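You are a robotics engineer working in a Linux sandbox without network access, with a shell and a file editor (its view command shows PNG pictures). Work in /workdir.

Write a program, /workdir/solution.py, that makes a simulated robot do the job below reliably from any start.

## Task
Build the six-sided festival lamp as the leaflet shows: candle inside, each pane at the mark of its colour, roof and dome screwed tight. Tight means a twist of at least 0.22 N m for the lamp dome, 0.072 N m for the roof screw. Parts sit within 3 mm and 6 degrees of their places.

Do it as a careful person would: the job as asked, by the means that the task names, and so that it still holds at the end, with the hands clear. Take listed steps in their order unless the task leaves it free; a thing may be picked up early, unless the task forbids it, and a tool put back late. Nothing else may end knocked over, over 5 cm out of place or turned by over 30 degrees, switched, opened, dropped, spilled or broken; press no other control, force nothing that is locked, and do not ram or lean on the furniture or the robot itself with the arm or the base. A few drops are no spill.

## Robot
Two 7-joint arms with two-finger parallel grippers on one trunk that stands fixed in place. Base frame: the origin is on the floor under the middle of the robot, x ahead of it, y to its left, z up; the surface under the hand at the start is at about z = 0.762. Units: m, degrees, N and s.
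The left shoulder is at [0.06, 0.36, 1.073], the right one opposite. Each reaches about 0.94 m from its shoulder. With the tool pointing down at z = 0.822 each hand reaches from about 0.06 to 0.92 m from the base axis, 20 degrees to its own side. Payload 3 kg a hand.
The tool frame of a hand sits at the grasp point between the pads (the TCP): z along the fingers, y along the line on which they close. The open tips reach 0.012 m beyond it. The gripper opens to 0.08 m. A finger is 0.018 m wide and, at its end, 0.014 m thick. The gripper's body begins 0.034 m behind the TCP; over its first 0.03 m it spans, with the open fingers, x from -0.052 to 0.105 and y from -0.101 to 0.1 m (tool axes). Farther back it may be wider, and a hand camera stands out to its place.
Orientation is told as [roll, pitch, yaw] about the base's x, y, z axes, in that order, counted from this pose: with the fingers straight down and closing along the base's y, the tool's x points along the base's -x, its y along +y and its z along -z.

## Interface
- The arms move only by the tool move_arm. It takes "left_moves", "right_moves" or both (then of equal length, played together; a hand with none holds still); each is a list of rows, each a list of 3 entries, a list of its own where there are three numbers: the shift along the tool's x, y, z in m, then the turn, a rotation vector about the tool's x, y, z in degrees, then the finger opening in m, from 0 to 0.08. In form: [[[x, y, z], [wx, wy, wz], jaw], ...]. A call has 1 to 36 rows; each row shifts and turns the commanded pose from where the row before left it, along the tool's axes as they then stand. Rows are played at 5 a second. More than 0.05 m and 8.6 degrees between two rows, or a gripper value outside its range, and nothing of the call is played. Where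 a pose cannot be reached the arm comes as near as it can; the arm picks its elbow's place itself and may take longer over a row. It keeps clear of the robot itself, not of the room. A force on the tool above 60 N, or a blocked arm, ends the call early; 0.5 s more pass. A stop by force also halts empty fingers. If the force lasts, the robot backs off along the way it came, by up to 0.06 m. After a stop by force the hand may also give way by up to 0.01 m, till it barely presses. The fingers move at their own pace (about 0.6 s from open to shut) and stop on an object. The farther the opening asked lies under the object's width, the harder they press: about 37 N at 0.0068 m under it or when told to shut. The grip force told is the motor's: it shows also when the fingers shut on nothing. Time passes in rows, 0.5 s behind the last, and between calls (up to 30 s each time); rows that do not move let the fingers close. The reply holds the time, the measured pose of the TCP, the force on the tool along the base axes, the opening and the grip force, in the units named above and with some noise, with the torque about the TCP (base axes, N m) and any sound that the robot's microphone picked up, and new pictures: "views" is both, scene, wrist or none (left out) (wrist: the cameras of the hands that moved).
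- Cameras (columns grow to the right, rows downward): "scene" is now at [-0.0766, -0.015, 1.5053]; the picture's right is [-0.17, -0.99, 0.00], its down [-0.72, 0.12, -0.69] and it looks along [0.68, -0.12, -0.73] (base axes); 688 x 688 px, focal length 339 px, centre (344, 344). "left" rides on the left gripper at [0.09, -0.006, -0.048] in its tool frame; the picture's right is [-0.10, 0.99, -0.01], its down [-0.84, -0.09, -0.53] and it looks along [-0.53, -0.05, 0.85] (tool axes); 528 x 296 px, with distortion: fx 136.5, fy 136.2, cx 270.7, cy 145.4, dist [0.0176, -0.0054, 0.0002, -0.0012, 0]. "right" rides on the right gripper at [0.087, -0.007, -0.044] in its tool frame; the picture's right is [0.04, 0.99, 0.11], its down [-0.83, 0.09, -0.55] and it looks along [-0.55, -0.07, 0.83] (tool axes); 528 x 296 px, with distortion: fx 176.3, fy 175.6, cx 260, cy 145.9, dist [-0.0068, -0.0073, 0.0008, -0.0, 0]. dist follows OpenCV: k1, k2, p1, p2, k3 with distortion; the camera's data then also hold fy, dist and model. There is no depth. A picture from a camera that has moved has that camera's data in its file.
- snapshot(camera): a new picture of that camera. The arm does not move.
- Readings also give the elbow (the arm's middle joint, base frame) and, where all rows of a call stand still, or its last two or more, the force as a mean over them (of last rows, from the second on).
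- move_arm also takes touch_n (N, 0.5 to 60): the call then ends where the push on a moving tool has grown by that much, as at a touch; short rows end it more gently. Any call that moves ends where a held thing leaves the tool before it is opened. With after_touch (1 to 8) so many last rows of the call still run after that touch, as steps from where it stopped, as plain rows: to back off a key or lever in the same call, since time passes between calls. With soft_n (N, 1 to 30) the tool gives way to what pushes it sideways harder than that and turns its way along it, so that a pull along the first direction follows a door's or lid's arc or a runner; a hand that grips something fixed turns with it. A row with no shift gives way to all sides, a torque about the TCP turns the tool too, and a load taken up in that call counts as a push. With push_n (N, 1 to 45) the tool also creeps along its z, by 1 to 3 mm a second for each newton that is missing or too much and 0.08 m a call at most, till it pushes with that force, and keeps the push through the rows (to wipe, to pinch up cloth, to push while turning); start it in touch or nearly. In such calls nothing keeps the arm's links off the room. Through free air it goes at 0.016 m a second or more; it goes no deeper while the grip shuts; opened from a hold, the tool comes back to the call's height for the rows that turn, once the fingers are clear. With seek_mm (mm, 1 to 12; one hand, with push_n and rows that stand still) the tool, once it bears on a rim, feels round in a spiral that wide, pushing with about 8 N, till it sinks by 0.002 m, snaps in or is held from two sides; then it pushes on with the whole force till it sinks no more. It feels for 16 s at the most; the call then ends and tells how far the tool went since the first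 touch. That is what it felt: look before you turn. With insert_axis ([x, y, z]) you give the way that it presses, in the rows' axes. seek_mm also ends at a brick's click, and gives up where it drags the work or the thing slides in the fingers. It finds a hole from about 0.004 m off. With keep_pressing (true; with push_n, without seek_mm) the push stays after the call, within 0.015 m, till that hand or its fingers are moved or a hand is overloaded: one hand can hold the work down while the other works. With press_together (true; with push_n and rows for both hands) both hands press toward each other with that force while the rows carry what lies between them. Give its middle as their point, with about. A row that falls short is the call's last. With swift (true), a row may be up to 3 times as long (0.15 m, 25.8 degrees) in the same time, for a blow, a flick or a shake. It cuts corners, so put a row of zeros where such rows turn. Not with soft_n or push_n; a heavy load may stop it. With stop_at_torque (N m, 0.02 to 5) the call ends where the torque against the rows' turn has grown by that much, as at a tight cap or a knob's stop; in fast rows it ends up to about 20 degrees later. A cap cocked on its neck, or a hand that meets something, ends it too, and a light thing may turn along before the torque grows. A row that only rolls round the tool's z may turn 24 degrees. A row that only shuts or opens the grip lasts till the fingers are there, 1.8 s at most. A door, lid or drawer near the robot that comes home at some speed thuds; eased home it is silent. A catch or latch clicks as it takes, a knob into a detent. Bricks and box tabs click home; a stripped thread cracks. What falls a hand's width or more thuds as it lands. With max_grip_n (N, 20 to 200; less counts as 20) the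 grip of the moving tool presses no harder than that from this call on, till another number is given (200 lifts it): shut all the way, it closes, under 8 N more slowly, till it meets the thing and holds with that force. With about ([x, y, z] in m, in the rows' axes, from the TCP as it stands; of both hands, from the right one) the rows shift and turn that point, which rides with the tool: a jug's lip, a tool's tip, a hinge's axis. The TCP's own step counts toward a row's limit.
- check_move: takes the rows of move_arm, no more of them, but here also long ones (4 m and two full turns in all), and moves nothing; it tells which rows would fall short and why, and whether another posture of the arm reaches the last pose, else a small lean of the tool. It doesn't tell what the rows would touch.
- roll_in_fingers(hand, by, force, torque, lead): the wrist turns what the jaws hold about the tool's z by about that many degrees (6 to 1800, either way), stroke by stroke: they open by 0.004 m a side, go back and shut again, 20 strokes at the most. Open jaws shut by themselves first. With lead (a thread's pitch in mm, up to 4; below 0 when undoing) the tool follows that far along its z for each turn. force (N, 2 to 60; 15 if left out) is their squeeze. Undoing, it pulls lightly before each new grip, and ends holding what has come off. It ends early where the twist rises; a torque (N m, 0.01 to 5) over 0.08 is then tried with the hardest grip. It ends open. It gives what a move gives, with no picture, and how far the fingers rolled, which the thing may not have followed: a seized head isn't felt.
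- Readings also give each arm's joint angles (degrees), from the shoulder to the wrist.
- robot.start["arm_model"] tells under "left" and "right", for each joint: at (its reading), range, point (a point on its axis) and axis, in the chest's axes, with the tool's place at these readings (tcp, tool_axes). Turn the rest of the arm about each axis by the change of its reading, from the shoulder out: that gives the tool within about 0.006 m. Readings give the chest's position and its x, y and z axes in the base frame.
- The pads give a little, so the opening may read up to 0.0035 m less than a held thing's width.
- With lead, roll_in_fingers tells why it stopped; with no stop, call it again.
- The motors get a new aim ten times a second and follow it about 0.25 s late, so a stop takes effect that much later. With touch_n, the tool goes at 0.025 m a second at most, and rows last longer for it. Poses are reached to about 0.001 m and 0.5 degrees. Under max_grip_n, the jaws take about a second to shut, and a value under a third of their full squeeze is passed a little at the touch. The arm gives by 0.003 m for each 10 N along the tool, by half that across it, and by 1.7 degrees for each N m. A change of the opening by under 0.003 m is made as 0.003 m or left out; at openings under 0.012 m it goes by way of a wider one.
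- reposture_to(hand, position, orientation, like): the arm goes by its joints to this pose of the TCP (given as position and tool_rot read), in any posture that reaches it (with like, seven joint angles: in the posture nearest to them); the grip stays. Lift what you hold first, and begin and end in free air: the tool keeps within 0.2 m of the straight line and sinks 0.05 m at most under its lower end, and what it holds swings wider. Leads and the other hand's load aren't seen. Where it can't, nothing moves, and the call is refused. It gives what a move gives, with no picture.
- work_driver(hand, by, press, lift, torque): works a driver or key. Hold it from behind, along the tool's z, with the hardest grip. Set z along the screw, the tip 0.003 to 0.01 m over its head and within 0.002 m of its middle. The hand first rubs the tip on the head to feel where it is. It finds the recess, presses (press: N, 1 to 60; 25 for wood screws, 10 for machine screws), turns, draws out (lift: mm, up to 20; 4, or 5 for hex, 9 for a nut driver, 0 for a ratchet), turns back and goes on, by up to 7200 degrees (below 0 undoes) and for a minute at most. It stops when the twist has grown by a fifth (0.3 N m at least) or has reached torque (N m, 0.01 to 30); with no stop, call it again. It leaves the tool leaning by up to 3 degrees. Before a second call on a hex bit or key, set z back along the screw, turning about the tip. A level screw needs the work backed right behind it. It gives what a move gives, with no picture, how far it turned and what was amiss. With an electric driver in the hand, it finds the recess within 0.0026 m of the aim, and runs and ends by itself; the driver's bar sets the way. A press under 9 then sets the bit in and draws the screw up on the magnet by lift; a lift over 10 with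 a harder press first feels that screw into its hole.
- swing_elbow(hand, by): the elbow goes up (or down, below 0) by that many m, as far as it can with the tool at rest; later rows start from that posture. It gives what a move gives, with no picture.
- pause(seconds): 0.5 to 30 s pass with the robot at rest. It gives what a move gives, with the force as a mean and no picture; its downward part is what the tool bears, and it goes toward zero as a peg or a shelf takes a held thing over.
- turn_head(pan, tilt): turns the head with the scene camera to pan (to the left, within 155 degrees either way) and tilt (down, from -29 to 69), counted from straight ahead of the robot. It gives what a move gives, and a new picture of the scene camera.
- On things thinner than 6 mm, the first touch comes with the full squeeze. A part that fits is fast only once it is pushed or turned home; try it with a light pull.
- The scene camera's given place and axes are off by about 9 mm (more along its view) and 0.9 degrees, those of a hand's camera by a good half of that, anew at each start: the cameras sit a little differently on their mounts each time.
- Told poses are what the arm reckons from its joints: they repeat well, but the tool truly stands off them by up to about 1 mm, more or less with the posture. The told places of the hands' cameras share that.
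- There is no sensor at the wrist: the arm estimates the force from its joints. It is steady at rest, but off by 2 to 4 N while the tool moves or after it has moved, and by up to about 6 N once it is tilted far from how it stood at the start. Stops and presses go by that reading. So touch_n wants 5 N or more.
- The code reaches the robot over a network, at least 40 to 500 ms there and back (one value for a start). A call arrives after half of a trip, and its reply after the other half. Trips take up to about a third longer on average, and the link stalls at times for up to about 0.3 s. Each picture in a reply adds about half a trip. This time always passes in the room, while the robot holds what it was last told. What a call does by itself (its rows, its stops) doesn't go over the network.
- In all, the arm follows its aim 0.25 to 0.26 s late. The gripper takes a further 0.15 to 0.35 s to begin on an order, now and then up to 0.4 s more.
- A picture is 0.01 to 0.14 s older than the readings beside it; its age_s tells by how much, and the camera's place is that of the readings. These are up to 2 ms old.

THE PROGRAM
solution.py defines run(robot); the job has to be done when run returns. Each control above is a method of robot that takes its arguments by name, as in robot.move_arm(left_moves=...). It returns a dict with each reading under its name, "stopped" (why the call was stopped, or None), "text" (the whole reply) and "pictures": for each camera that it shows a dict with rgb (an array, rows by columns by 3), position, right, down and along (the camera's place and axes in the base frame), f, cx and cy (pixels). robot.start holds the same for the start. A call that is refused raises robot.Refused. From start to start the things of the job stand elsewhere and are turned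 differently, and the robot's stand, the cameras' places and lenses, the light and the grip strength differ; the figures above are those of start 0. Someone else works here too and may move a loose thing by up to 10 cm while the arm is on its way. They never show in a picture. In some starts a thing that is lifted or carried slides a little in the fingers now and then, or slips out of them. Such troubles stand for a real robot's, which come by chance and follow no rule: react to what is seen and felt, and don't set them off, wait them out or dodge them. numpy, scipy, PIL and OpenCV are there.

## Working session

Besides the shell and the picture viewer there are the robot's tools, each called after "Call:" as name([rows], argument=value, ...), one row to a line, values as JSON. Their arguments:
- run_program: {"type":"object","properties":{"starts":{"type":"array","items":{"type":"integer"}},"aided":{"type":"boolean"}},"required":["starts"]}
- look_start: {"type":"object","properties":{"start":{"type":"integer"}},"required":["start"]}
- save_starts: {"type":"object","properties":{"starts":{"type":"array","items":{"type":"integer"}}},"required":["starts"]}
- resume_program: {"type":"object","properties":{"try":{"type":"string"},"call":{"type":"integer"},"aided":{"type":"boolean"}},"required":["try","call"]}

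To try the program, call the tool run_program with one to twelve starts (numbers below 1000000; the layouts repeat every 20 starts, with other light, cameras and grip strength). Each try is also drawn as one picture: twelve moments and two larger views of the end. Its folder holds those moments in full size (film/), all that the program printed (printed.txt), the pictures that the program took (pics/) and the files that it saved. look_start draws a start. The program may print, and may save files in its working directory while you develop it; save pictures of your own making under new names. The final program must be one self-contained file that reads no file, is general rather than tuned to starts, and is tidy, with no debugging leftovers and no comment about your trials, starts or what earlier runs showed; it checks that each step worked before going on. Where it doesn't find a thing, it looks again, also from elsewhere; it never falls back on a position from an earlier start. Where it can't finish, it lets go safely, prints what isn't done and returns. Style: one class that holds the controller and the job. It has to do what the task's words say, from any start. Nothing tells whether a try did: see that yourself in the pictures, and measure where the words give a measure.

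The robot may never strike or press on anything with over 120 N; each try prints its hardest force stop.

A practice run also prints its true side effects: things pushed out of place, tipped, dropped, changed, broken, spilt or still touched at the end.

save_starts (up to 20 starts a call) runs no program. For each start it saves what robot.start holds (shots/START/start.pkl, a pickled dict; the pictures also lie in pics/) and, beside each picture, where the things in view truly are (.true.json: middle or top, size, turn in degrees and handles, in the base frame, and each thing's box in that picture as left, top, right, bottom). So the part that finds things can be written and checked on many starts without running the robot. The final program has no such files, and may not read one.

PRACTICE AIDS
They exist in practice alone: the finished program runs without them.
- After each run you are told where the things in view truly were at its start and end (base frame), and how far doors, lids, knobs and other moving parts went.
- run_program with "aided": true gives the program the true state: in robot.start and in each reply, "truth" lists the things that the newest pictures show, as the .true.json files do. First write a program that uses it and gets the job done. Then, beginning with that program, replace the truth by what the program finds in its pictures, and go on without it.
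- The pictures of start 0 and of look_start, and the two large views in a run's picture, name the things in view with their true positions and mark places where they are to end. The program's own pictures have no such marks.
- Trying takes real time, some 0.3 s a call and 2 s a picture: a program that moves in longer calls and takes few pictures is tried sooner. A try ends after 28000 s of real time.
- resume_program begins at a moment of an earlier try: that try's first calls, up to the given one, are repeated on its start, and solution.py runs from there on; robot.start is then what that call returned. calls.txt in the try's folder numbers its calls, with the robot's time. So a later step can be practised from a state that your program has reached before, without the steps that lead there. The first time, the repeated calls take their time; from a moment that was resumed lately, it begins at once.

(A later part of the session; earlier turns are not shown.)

```bash
cd /workdir && ls && ls src dev tmp | head -100
```

```text
dev
main.py
pics
runs
shots
solution.py
src
start0
tmp
dev:
base.py
e1.py
e10.py
e11.py
e12.py
e13.py
e14.py
e2.py
e3.py
e4.py
e5.py
e6.py
e7.py
e8.py
e9.py
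lab.py
m1.py
m2.py
mont.py
t1.py
t10.py
t2.py
t3.py
t4.py
t5.py
t6.py
t7.py
t8.py
t9.py
vis0.py

src:
10_head.py
20_models.py
30_see.py
35_find.py

tmp:
a.png
b.png
c.py
cal.pkl
cal14.pkl
m.png
tr.py
```

```bash
cd /workdir && cat src/10_head.py src/20_models.py
```

```text
"""Builds the six-sided festival lamp. Lengths are in mm, angles in degrees, poses 4 x 4 matrices."""
from itertools import product
from types import SimpleNamespace

import cv2
import numpy as np
from numpy.linalg import inv, norm
from scipy.spatial import ConvexHull, cKDTree
from scipy.spatial.transform import Rotation


# ---------------------------------------------------------------- geometry

def pose(x=0.0, y=0.0, z=0.0, yaw=0.0, pitch=0.0, roll=0.0):
    result = np.eye(4)
    result[:3, :3] = Rotation.from_euler("xyz", [roll, pitch, yaw], degrees=True).as_matrix()
    result[:3, 3] = x, y, z
    return result


def turn(vector, about=(0, 0, 0)):
    """The motion that turns by a rotation vector about a point."""
    result = np.eye(4)
    result[:3, :3] = Rotation.from_rotvec(vector, degrees=True).as_matrix()
    result[:3, 3] = about - result[:3, :3] @ about
    return result


def rotvec(place):
    return Rotation.from_matrix(place[:3, :3]).as_rotvec(degrees=True)


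def carry(place, points):
    """Points as a pose, or each of a stack of poses, puts them."""
    points = np.asarray(points, place.dtype)
    shift = place[..., None, :3, 3] if points.ndim > 1 else place[..., :3, 3]
    return points @ np.swapaxes(place[..., :3, :3], -1, -2) + shift


def unit(vectors):
    return vectors / (norm(vectors, axis=-1, keepdims=True) + 1e-9)


def thinned(rows, count):
    return rows[np.linspace(0, len(rows) - 1, min(count, len(rows))).astype(int)]


def spread_out(origin, xs, ys, zs=(0,), yaws=(0,), rests=(np.eye(4),)):
    """Every resting pose, at every turn and every grid point in the origin's axes."""
    turns = np.array([origin @ pose(yaw=yaw) @ rest for yaw in yaws for rest in rests], np.float32)
    shifts = np.stack(np.meshgrid(xs, ys, zs), -1).reshape(-1, 1, 3) @ origin[:3, :3].T
    poses = np.tile(turns, (len(shifts), 1, 1, 1))
    poses[..., :3, 3] += shifts
    return poses.reshape(-1, 4, 4)


def box(xs, ys, zs):
    return np.array(list(product(xs, ys, zs)), float)


def lathe(*profile, sides=32, start=0.0):
    """The corners of regular polygons about the z axis, one for each (radius, height)."""
    angles = np.radians(start + np.arange(sides) * 360 / sides)
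    return np.array([(r * np.cos(a), r * np.sin(a), z) for r, z in profile for a in angles])


def patch(xs, ys, z):
    return box(xs, ys, [z])[[0, 2, 3, 1]]


def shape(solids, marks=(), plain=(), spacing=5.0, core=None):
    """A model of convex solids and flat marks, with points along their edges. Plain solids only hide."""
    edges = []
    for corners in solids:
        hull = ConvexHull(corners)
        for face, side in product(range(len(hull.simplices)), range(3)):
            other = hull.neighbors[face, side]
            normals = hull.equations[[face, other], :3]
            if other > face and normals[0] @ normals[1] < 0.9999:
                edges.append((*corners[np.delete(hull.simplices[face], side)], *normals))
    for corners in marks:
        normal = unit(np.cross(corners[1] - corners[0], corners[2] - corners[1]))
        edges += [(a, b, normal, normal) for a, b in zip(corners, np.roll(corners, -1, 0))]
    samples = []
    for a, b, first, second in edges:
        count = max(1, int(norm(b - a) / spacing))
        samples += [(a + (b - a) * (k + 1) / (count + 1), unit(b - a), first, second) for k in range(count)]
    points, tangents, first, second = np.swapaxes(samples, 0, 1)
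    bodies = [*solids, *plain]
    if core is None:
        core = thinned(solids[0] + 0.35 * (solids[0].mean(0) - solids[0]), 11)
    return SimpleNamespace(
        points=points, tangents=tangents, first=first, second=second, corners=np.vstack(bodies), core=core,
        sharp=((first * second).sum(1) < 0.8) | (first == second).all(1),
        planes=[np.unique(ConvexHull(corners).equations.round(5), axis=0) for corners in bodies],
        balls=[(corners.mean(0), norm(corners - corners.mean(0), axis=1).max()) for corners in bodies])


# ---------------------------------------------------------------- the kit and the hand

DOWN = pose(pitch=180)
SIDE = {"left": 1, "right": -1}
POST_TOP, POST_CIRCLE, BASE_TOP, SLOT_RADIUS = 122.0, 66.0, 16.0, 57.16
POSTS = [pose(yaw=angle) @ pose(POST_CIRCLE) for angle in range(30, 360, 60)]
SCREW_POSTS = [pose(y=POST_CIRCLE), pose(y=-POST_CIRCLE)]
SIDES = [pose(yaw=angle) for angle in range(0, 360, 60)]

FRAME = shape(
    [lathe((87, 0.3), (87, 15.6), sides=6, start=30)],
    marks=[carry(side, patch((63.4, 75), (-17.1, 17.1), 16.6)) for side in SIDES] + [lathe((22.5, 22.7))]
    + [carry(post, lathe((radius, POST_TOP), sides=16)) for post in SCREW_POSTS for radius in (2.4, 7.3)],
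    plain=[carry(post, lathe((7, BASE_TOP), (7, POST_TOP), sides=12)) for post in POSTS]
    + [carry(side, box((53.5, 61), (21 * way, 33 * way), (BASE_TOP, POST_TOP))) for side in SIDES for way in (1, -1)],
    core=np.vstack([carry(post, box([0], [0], (50, 95))) for post in POSTS]))
PANE = shape([box((-25.1, 25.1), (-2, 2), (0.4, 103.9))], spacing=4, core=box((-19, 0, 19), [0], (24, 42, 70, 96)))
CANDLE = shape([lathe((18.7, 0), (19, 77.5))], plain=[lathe((3, 78), (4, 86), (1, 96), sides=8)])
ROOF = shape([lathe((79.3, 0), (79.3, 10), sides=6, start=30), lathe((8, 10), (8, 27), sides=16),
              lathe((3.7, 27), (3.7, 37), sides=12)],
             marks=[carry(post, lathe((3, 10), sides=16)) for post in SCREW_POSTS])
DOME = shape([lathe((40.7, 0), (43.7, 8), (43.6, 16), (39.5, 24), (30.4, 32), (10, 44), sides=12),
              lathe((12.8, 49.5), (12.8, 61.4), (1, 70.6), sides=16)])
SCREW = shape([lathe((4.5, 9), (4.5, 12), (3.6, 13), sides=16), lathe((2.3, 0.8), (2.3, 9), sides=12)], spacing=1.5)
ROUNDING = lathe((1, -3.9), (2.8, -2.8), (3.9, -1), (3.9, 1), (2.8, 2.8), (1, 3.9), sides=12, start=15)
DRIVER = shape(
    [(box((-16.5, 16.5), (-16.5, 16.5), (116.2, 215.4))[:, None] + ROUNDING).reshape(-1, 3),
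     lathe((3.3, 12), (3.3, 86), sides=12)],
    marks=[carry(pose(yaw=yaw, roll=90), patch((-12.8, 12.8), (126, 190), 21.4)) for yaw in (0, 180)]
    + [carry(pose(yaw=yaw), patch((1.3, 5.2), (-1.3, 1.3), 220.3)) for yaw in range(0, 360, 90)],
    plain=[lathe((7, 86), (13.5, 98), (13.5, 114), sides=12), box((-32, 32), (-4, 4), (98, 107))])
HOLDER = shape([box((-14, 14), (-31.2, 31.2), (0, 17.8))])
BLOCK = shape([box((-35, 35), (-52.5, 52.5), (0, 70))], marks=[lathe((5.4, 70), sides=16)])
BOARD = shape([box((-160, 160), (-400, 400), (-10, 0))], spacing=20)
FINGER = shape([box((-9.5, 9.5), (2, 8.95), (-5.4, 8.95))], spacing=2,
               plain=[box((-11, 11), (0, 2.5), (-8, 10)), box((-9, 9), (9.1, 14), (-4, 9)),
                      np.r_[box((-9, 9), (9.1, 14), [-4]), box((-9, 9), (17, 26), (-22, -34))]])

# Bounds on hue, saturation and brightness (as a share of the picture's median).
TONES = {"red": ((-25, 0.33, 0.2), (16, 1, 9)), "yellow": ((32, 0.42, 0.3), (62, 1, 9)),
         "blue": ((195, 0.12, 0.2), (270, 1, 9)), "green": ((105, 0.33, 0.15), (160, 1, 9)),
         "brass": ((32, 0.3, 0.5), (58, 0.68, 9)), "wood": ((20, 0.15, 0.3), (44, 0.56, 9)),
         "pale": ((-60, 0, 0.5), (300, 0.33, 9)), "steel": ((-60, 0, 0), (300, 0.2, 9)),
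         "russet": ((0, 0.12, 0.1), (28, 0.6, 9)), "dark": ((-60, 0, 0), (300, 1, 0.7))}
CAMERA_SLACK = np.array([5, 5, 5, 0.5, 0.5, 0.5])
USE_FINGERS = True
```

```bash
cd /workdir && cat src/30_see.py src/35_find.py
```

```text
class LampBuilder:
    def __init__(self, robot):
        self.robot = robot
        self.cameras = {}
        self.parts = []
        self.note(robot.start)

    # ------------------------------------------------------------ pictures

    def note(self, reply):
        """Takes in a reply's readings and pictures."""
        self.reply = reply
        self.views = [self.view(name, picture) for name, picture in (reply.get("pictures") or {}).items()]
        return reply

    def tool(self, hand):
        roll, pitch, yaw = self.reply[hand + "_tool_rot"]
        return pose(*np.multiply(self.reply[hand + "_position"], 1000), yaw, pitch, roll) @ DOWN

    def view(self, name, picture):
        told = pose(*np.multiply(picture["position"], 1000))
        told[:3, :3] = Rotation.from_matrix(np.c_[picture["right"], picture["down"], picture["along"]]).as_matrix()
        if name not in self.cameras:
            mount = inv(self.tool(name)) @ told if name in SIDE else np.eye(4)
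            self.cameras[name] = SimpleNamespace(told=mount, mount=mount, error=np.zeros(6), white=np.ones(3))
        camera = self.cameras[name]
        image = cv2.GaussianBlur(np.asarray(picture["rgb"], np.float32), (0, 0), 0.6)
        slopes = [cv2.Scharr(image, -1, *order, scale=1 / 32) for order in ((1, 0), (0, 1))]
        return SimpleNamespace(
            name=name, camera=camera, tool=told @ inv(camera.told), image=image, slopes=slopes, maps={},
            grain=np.percentile(norm(slopes[0], axis=2), 40), jaw=1000 * self.reply.get(name + "_grip_width", 0),
            lens=np.r_[picture["f"], picture.get("fy", picture["f"]), picture["cx"] - 0.5, picture["cy"] - 0.5,
                       picture.get("dist", np.zeros(5))].tolist())

    @staticmethod
    def project(view, points):
        """The pixels of points, and which of them lie in the picture."""
        x, y, z = np.moveaxis(carry(inv(view.tool @ view.camera.mount).astype(points.dtype), points), -1, 0)
        x, y = x / np.maximum(z, 1), y / np.maximum(z, 1)
        fx, fy, cx, cy, k1, k2, p1, p2, k3 = view.lens
        r2 = np.minimum(x * x + y * y, 5)
        gain = 1 + r2 * (k1 + r2 * (k2 + r2 * k3))
        u = fx * (x * gain + 2 * p1 * x * y + p2 * (r2 + 2 * x * x)) + cx
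        v = fy * (y * gain + 2 * p2 * x * y + p1 * (r2 + 2 * y * y)) + cy
        rows, columns = view.image.shape[:2]
        return np.stack([u, v], -1), (z > 10) & (r2 < 3) & (u > 3) & (u < columns - 4) & (v > 3) & (v < rows - 4)

    @staticmethod
    def sample(image, pixels):
        grid = pixels.reshape(len(pixels), -1, 2).astype(np.float32)
        return cv2.remap(image, grid, None, cv2.INTER_CUBIC).reshape(*pixels.shape[:-1], -1)

    @staticmethod
    def fingers(jaw):
        return [SimpleNamespace(shape=FINGER, pose=pose(yaw=yaw) @ pose(y=jaw / 2), hand=True) for yaw in (0, 180)]

    @staticmethod
    def seen_at(part, view):
        return view.tool @ part.pose if part.hand else part.pose

    @staticmethod
    def hidden(model, eye, points):
        """Which points a model hides from an eye, all in the model's axes."""
        rays = points - eye
        ways, result = unit(rays), np.zeros(len(points), bool)
        for planes, (centre, radius) in zip(model.planes, model.balls):
            centre = centre - eye
            near = np.flatnonzero(~result & (centre @ centre - (ways @ centre) ** 2 < radius ** 2))
            if len(near):
                rate = rays[near] @ planes[:, :3].T + 1e-9
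                cross = -(planes[:, :3] @ eye + planes[:, 3] + 0.1) / rate
                result[near] = np.where(rate < 0, cross, 0).max(1) < np.where(rate > 0, cross, 1).min(1)
        return result

    def facing(self, model, eye):
        """The numbers of a model's edge points that show as edges from an eye in the model's axes."""
        first, second = (((eye - model.points) * normals).sum(1) > 0 for normals in (model.first, model.second))
        shown = np.flatnonzero((first ^ second) | (first & model.sharp))
        return shown[~self.hidden(model, eye, model.points[shown])]

    def in_sight(self, view, points, without=None):
        """Which points lie in the picture with no known thing before them."""
        clear = self.project(view, points)[1]
        eye = (view.tool @ view.camera.mount)[:3, 3]
        things = [part for part in self.parts
                  if part.pose is not None and part.hand in (None, view.name) and part is not without]
        for thing in things + self.fingers(view.jaw) * (view.name in SIDE):
            back = inv(self.seen_at(thing, view))
            clear[clear] = ~self.hidden(thing.shape, carry(back, eye), carry(back, points[clear]))
        return clear

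    def outline(self, view, part):
        """The points on a part's edges that a view shows, and the edges' directions."""
        model, place = part.shape, self.seen_at(part, view)
        shown = self.facing(model, (inv(place) @ view.tool @ view.camera.mount)[:3, 3])
        shown = shown[self.in_sight(view, carry(place, model.points[shown]), without=part)]
        return carry(place, model.points[shown]), model.tangents[shown] @ place[:3, :3].T

    def match(self, view, points, tangents, reach):
        """For each edge point: the normal in the picture, and how far along it the picture's edge lies."""
        pixels = self.project(view, points)[0]
        along = unit(self.project(view, points + 0.1 * tangents)[0] - pixels)
        normals = along[:, ::-1] * [1, -1]
        steps = np.arange(-np.ceil(reach) - 0.5, np.ceil(reach) + 0.6, 0.5)
        line = pixels[:, None] + steps[:, None] * normals[:, None]
        slopes = np.stack([self.sample(slope, line) for slope in view.slopes], -1)
        across = norm(np.einsum("nscd,nd->nsc", slopes, normals), axis=2)
        aslant = norm(np.einsum("nscd,nd->nsc", slopes, along), axis=2)[:, 1:-1]
        before, here, after = across[:, :-2], across[:, 1:-1], across[:, 2:]
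        peaks = (here > before) & (here >= after) & (here > 1.7 * aslant) & (here > 2.5 * view.grain)
        best = np.arange(len(points)), (peaks * np.sqrt(here) * np.exp(-(steps[1:-1] / reach) ** 2)).argmax(1)
        bend = np.minimum(before[best] - 2 * here[best] + after[best], -1e-6)
        offsets = steps[best[1] + 1] + 0.25 * (before[best] - after[best]) / bend
        return pixels, normals, np.where(peaks[best], offsets, 1e3), here[best] / view.grain

    def equations(self, view, part, pivot, reach):
        """How a part's edges move in a view with its pose and the camera's errors, and how far they should."""
        points, tangents = self.outline(view, part)
        if not len(points):
            return np.zeros((0, 12)), np.zeros(0), np.zeros(0)
        pixels, normals, offsets, contrast = self.match(view, points, tangents, reach)
        push = np.stack([((self.project(view, points + step)[0] - pixels) * normals).sum(1)
                         for step in 0.01 * np.eye(3)], 1) / 0.01
        in_tool, push_in_tool = carry(inv(view.tool), points), push @ view.tool[:3, :3]
        if part.hand:
            points, push = in_tool, push_in_tool
        rates = np.c_[push, np.radians(np.cross(points - pivot, push)), -push_in_tool,
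                      -np.radians(np.cross(in_tool - view.camera.mount[:3, 3], push_in_tool))]
        crowd = cKDTree(np.c_[pixels, 3 * abs(normals)])
        weights = contrast ** 2 / (contrast ** 2 + 25) / crowd.query_ball_point(crowd.data, 2.0, return_length=True)
        return rates, offsets, weights

    def fit(self, part, views, slack, reach=4.0, camera=None, pivot=None):
        """Lays a part's edges on the pictures' edges, within the slack of its six freedoms.

        With a camera, that camera's mount and lens are fitted too. Returns the share of edges found.
        """
        start = part.pose
        pivot = start[:3, 3] if pivot is None else pivot
        spread = np.r_[slack, CAMERA_SLACK if camera else np.full(6, 1e-6)]
        state = np.r_[np.zeros(6), camera.error if camera else np.zeros(6)]
        for reach in np.r_[np.geomspace(reach, 1.5, int(3 + reach)), 1.5, 1.5]:
            found = [self.equations(view, part, pivot + state[:3], reach) for view in views]
            score = np.mean(np.r_[[0] * 3, abs(np.concatenate([offsets for _, offsets, _ in found])) < 0.9])
            if camera and USE_FINGERS:
                for view in views:
                    for finger in self.fingers(view.jaw):
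                        rates, offsets, weights = self.equations(view, finger, 0, 2 * reach)
                        found.append((rates * (np.arange(12) >= 6) / 2, offsets / 2, weights / 2))
            rates, offsets, weights = map(np.concatenate, zip(*found))
            step = np.zeros(12)
            for _ in range(4):
                trust = 4 * weights * (offsets < 100) / (1 + (3 * (offsets - rates @ step) / reach) ** 2) ** 1.5
                step = np.linalg.solve(rates.T * trust @ rates + np.diag(spread ** -2.0),
                                       rates.T * trust @ offsets - state / spread ** 2)
            state = state + step
            part.pose = pose(*state[:3]) @ turn(state[3:6], pivot) @ start
            if camera:
                camera.error = state[6:]
                camera.mount = pose(*state[6:9]) @ turn(state[9:], camera.told[:3, 3]) @ camera.told
        return score

    # ------------------------------------------------------------ finding things

    @staticmethod
    def tone_map(view, tone):
        """Which pixels of a view have a tone."""
        if tone not in view.maps:
            hsv = cv2.cvtColor(view.image / view.camera.white.astype(np.float32), cv2.COLOR_RGB2HSV)
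            hsv[..., 0] = (hsv[..., 0] + 60) % 360 - 60
            hsv[..., 2] /= np.median(hsv[..., 2])
            view.maps[tone] = ((hsv >= TONES[tone][0]) & (hsv <= TONES[tone][1])).all(2)
        return view.maps[tone]

    @staticmethod
    def edge_map(view):
        """For each of eight directions, each pixel's distance from the nearest edge that runs that way."""
        if "edges" not in view.maps:
            channel = np.hypot(*view.slopes).argmax(2)[..., None]
            dx, dy = (np.take_along_axis(slope, channel, 2)[..., 0] * 50 / view.grain for slope in view.slopes)
            edges = cv2.Canny(dx.astype(np.int16), dy.astype(np.int16), 110, 190, L2gradient=True) > 0
            way = np.arctan2(dx, -dy) * 8 / np.pi
            view.maps["edges"] = np.array([
                cv2.distanceTransform(np.uint8(~edges | (abs((way - k + 4) % 8 - 4) > 1)), cv2.DIST_L2, 3)
                for k in range(8)])
        return view.maps["edges"]

    def pixels_of(self, view, points):
        pixels, inside = self.project(view, points)
        columns, rows = np.moveaxis(np.where(inside[..., None], pixels + 0.5, 0).astype(np.int32), -1, 0)
        return pixels, rows, columns, inside

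    def tone_score(self, part, views, poses):
        """For each pose: the share of the part's core that has its tone."""
        hits = count = 0
        for view in views:
            _, rows, columns, inside = self.pixels_of(view, carry(poses, part.shape.core))
            if len(poses) == 1:
                inside = self.in_sight(view, carry(poses[0], part.shape.core), without=part)[None]
            hits = hits + (self.tone_map(view, part.tone)[rows, columns] & inside).sum(1)
            count = count + inside.sum(1)
        return hits / (count + 2)

    def edge_score(self, part, views, poses, blur):
        """For each pose: how well the part's outline lies, within a blur in mm, on edges of its direction."""
        hits, count = np.zeros((2, len(poses)))
        for view in views:
            eyes = np.einsum("nji,nj->ni", poses[:, :3, :3], (view.tool @ view.camera.mount)[:3, 3] - poses[:, :3, 3])
            aspects = np.round(3 * unit(eyes - part.shape.core.mean(0))) @ [1, 7, 49]
            for aspect in np.unique(aspects):
                group = np.flatnonzero(aspects == aspect)
                shown = thinned(self.facing(part.shape, eyes[group].mean(0)), 48)
                points, tangents = part.shape.points[shown], part.shape.tangents[shown]
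                for some in np.array_split(group, 1 + len(group) // 5000):
                    pixels, rows, columns, inside = self.pixels_of(view, carry(poses[some], points))
                    along = self.project(view, carry(poses[some], points + tangents))[0] - pixels
                    way = np.round(np.arctan2(along[..., 1], along[..., 0]) * (8 / np.pi)).astype(np.int32)
                    width = 1 + blur * view.lens[0] / norm(eyes[some], axis=1)[:, None]
                    close = [np.exp(-(self.edge_map(view)[(way + k) % 8, rows, columns] / width) ** 2) for k in (0, 4)]
                    hits[some] += ((close[0] - close[1] / 2) * inside).sum(1)
                    count[some] += inside.sum(1)
        return hits / (count + 15)

    def search(self, part, views, poses, blur, slack, tries=8):
        """Fits the part at the likeliest of many poses. Returns each result's score and pose, the best first."""
        tones = self.tone_score(part, views, poses)
        keep = tones >= 0.55 * tones.max()
        poses = poses[keep]
        scores = self.edge_score(part, views, poses, blur) * (1 + tones[keep])
        known, results = part.pose, []
        middles = carry(poses, part.shape.core.mean(0))
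        for _ in range(tries):
            best = scores.argmax()
            scores[norm(middles - middles[best], axis=1) < 3 * blur] = -1
            part.pose = poses[best].astype(float)
            share = self.fit(part, views, slack, reach=3)
            results.append((share * min(1, 0.4 + self.tone_score(part, views, part.pose[None])[0]), part.pose))
        part.pose = known
        return sorted(results, key=lambda result: -result[0])
```

```bash
cd /workdir && cat dev/lab.py dev/t10.py dev/t1.py dev/mont.py
```

```text
import sys,glob,pickle,time,numpy as np,cv2
from types import SimpleNamespace as NS
np.set_printoptions(precision=2,suppress=True,linewidth=220)
open('/workdir/main.py','w').write(''.join(open(f).read() for f in sorted(glob.glob('/workdir/src/*.py'))))
sys.path.insert(0,'/workdir'); import main as M
from main import *
def old(run):
    "load an old-style shots.pkl -> builder, views (with .tag,.truth)"
    S=pickle.load(open(f'/workdir/runs/{run}/shots.pkl','rb'))
    b=LampBuilder.__new__(LampBuilder); b.cameras={}; b.parts=[]; V=[]
    for s in S:
        c=s['cam']; b.reply={}
        if c!='scene': b.reply={c+'_position':s['P'],c+'_tool_rot':Rotation.from_matrix(s['R']@np.diag([-1,1,-1])).as_euler('xyz',degrees=True),c+'_grip_width':s['jaw']}
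        v=b.view(c,s); v.tag=s['tag']; v.truth=s['truth']; v.rgb=s['rgb']; V.append(v)
    return b,V
def things(V):
    T={}
    for v in V:
        for t in v.truth or []:
            if not any(u['name']==t['name'] and norm(np.subtract(u['centre'],t['centre']))<.006 for u in T.values()): T[len(T)]=t
    return list(T.values())
def tpose(t,dyaw=0): return pose(t['centre'][0]*1000,t['centre'][1]*1000,t['foot_top_z'][0]*1000,t['yaw']+dyaw)
def part(shape,p,hand=None,**k): return NS(shape=shape,pose=p,hand=hand,**k)
def six(T): return np.r_[T[:3,3],Rotation.from_matrix(T[:3,:3]).as_euler('xyz',degrees=True)]
def draw(b,v,parts,sc=3,box=None,gamma=.75,pad=12):
    L=[]
    for p in parts:
        X,T=b.outline(v,p)
        if len(X): L.append(b.match(v,X,T,1.5)[:3])
    if box is None:
        U=np.vstack([l[0] for l in L]) if L else np.array([[0,0],[100,100]]); box=np.r_[np.maximum(U.min(0)-pad,0),U.max(0)+pad].astype(int)
    im=v.rgb[box[1]:box[3],box[0]:box[2]]
    if sc>30: sc=sc/max(im.shape[:2])
    im=cv2.resize((255*(im/255)**gamma).astype(np.uint8),None,fx=sc,fy=sc,interpolation=cv2.INTER_CUBIC)
    for u,n,o in L:
        for q,e in zip(u,o): cv2.circle(im,tuple((((q-box[:2]+.5)*sc-.5)*16).astype(int).tolist()),20,(0,255,0) if abs(e)<.9 else (255,0,255),-1,cv2.LINE_AA,4)
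    return im
def sheet(ims,cols,out='/workdir/tmp/m.png'):
    h=max(i.shape[0] for i in ims); w=max(i.shape[1] for i in ims); R=-(-len(ims)//cols); W=np.zeros((R*h,cols*w,3),np.uint8)
    for k,i in enumerate(ims): W[k//cols*h:k//cols*h+i.shape[0],k%cols*w:k%cols*w+i.shape[1]]=i
    cv2.imwrite(out,W[...,::-1])
def geofit(make,g,sets,slack,cam=None,rounds=(3,2,1.5,1.5),prior=3):
    "sets: (builder, part, views). fits dict g of shape parameters"
    names=list(g); g0=np.array([g[n] for n in names],float); x=g0.copy()
    for reach in rounds:
        S=make(**dict(zip(names,x))); D=[]
        key=lambda s:np.c_[s.points,abs(s.tangents)]
        for j in range(len(x)):
            S2=make(**dict(zip(names,x+1e-3*(np.arange(len(x))==j)))); d=(S2.points[cKDTree(key(S2)).query(key(S))[1]]-S.points); d-=S.tangents*(d*S.tangents).sum(1)[:,None]; d/=1e-3; d[norm(d,axis=1)>5]=0; D.append(d)
        D=np.array(D); tree=cKDTree(S.points); H=np.eye(len(x))/prior**2; r=-(x-g0)/prior**2; sc=[]
        for b,p,W in sets:
            p.shape=S; c=W[0].camera if cam else None
            sc.append(b.fit(p,W,slack,reach=reach,camera=c)); A=[];O=[];Wt=[]
            for v in W:
                X,_=b.outline(v,p)
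                if not len(X): continue
                T=b.seen_at(p,v); i=tree.query(carry(inv(T),X))[1]; a,o,w=b.equations(v,p,p.pose[:3,3],reach)
                A.append(np.c_[a,np.einsum('pnk,nk->np',D[:,i],a[:,:3]@p.pose[:3,:3])]); O.append(o); Wt.append(w)
            A,O,Wt=map(np.concatenate,(A,O,Wt)); t=4*Wt*(O<100)/(1+(2*O/reach)**2)**1.5
            N=A.T*t@A; y=A.T*t@O; N[:12,:12]+=np.diag(np.r_[slack,M.CAMERA_SLACK if cam else np.full(6,1e-6)]**-2.)
            K=N[12:,:12]@inv(N[:12,:12]); H+=N[12:,12:]-K@N[:12,12:]; r+=y[12:]-K@y[:12]
        x=x+1.3*np.linalg.solve(H,r)
    print({n:round(float(v),2) for n,v in zip(names,x)},'score',np.round(sc,2)); return dict(zip(names,x))
def cal_old(run,k=None):
    cal=pickle.load(open('/workdir/tmp/cal.pkl','rb')); k=int(run.split('start')[1]); b,V=old(run)
    for h in SIDE:
        if h in b.cameras:
            c=b.cameras[h]; e=c.error=cal[k,h][1]; c.mount=pose(*e[:3])@turn(e[3:],c.told[:3,3])@c.told
    return b,V,cal[k,'right'][2]
from lab import *
sys.path.insert(0,'/workdir/tmp'); from tr import truth
for i in list(range(20))+list(range(100,120)):
    s=pickle.load(open(f'/workdir/shots/{i}/start.pkl','rb')); b=LampBuilder(NS(start=s)); v=[v for v in b.views if v.name=='scene']; t=time.time()
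    tf=tpose([t for t in truth(i) if t['name']=='lamp frame'][0],90); f=part(FRAME,None,tone='dark')
    R=b.search(f,v,spread_out(pose(),np.arange(350,800,6),np.arange(-350,250,6),np.arange(680,880,30),np.arange(-24,25,8)),4,[30,30,30,.1,.1,8],tries=12)
    e=[six(p)-six(tf) for _,p in R]; bad=[round(r[0],2) for r,x in zip(R,e) if norm(x[:3])>120]
    print(i,f'{R[0][0]:.2f}',e[0][[0,1,2,5]].round(),bad[:1],f'{time.time()-t:.1f}s',end=' | ' if i%2==0 else '\n')
from lab import *
out={}
for k in (1,6,7,9,10,14,15,17):
    b,V=old(f'025_start{k}'); T=things(V); tf=tpose([t for t in T if t['name']=='lamp frame'][0],90)
    for h in('left','right'):
        W=[v for v in V if v.name==h and v.tag!='start']; f=part(FRAME,tf@pose(2,-2,1,1)); b.parts=[f]; t=time.time()
        M.USE_FINGERS=False; s=b.fit(f,W,[20,20,20,.1,.1,5],reach=14,camera=b.cameras[h])
        M.USE_FINGERS=True; s=b.fit(f,W,[20,20,20,.1,.1,5],reach=3,camera=b.cameras[h])
        print(k,h[0],int(W[0].lens[0]),f'{s:.2f}',six(f.pose)-six(tf),b.cameras[h].error,f'{time.time()-t:.1f}s g{W[1].grain:.1f}'); out[k,h]=(b.cameras[h].mount,b.cameras[h].error,f.pose)
pickle.dump(out,open('/workdir/tmp/cal.pkl','wb'))
import sys
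from PIL import Image
# mont.py out scale cols files...
out,sc,cols,*fs=sys.argv[1:]; sc=float(sc); cols=int(cols)
ims=[]
for f in fs:
    if ':' in f:
        f,b=f.split(':'); im=Image.open(f).crop(tuple(map(int,b.split(','))))
    else: im=Image.open(f)
    ims.append(im.resize((int(im.width*sc),int(im.height*sc)),Image.LANCZOS))
w=max(i.width for i in ims);h=max(i.height for i in ims)
W=Image.new('RGB',(w*cols,h*((len(ims)+cols-1)//cols)))
for k,i in enumerate(ims): W.paste(i,(k%cols*w,k//cols*h))
W.save(out)
```

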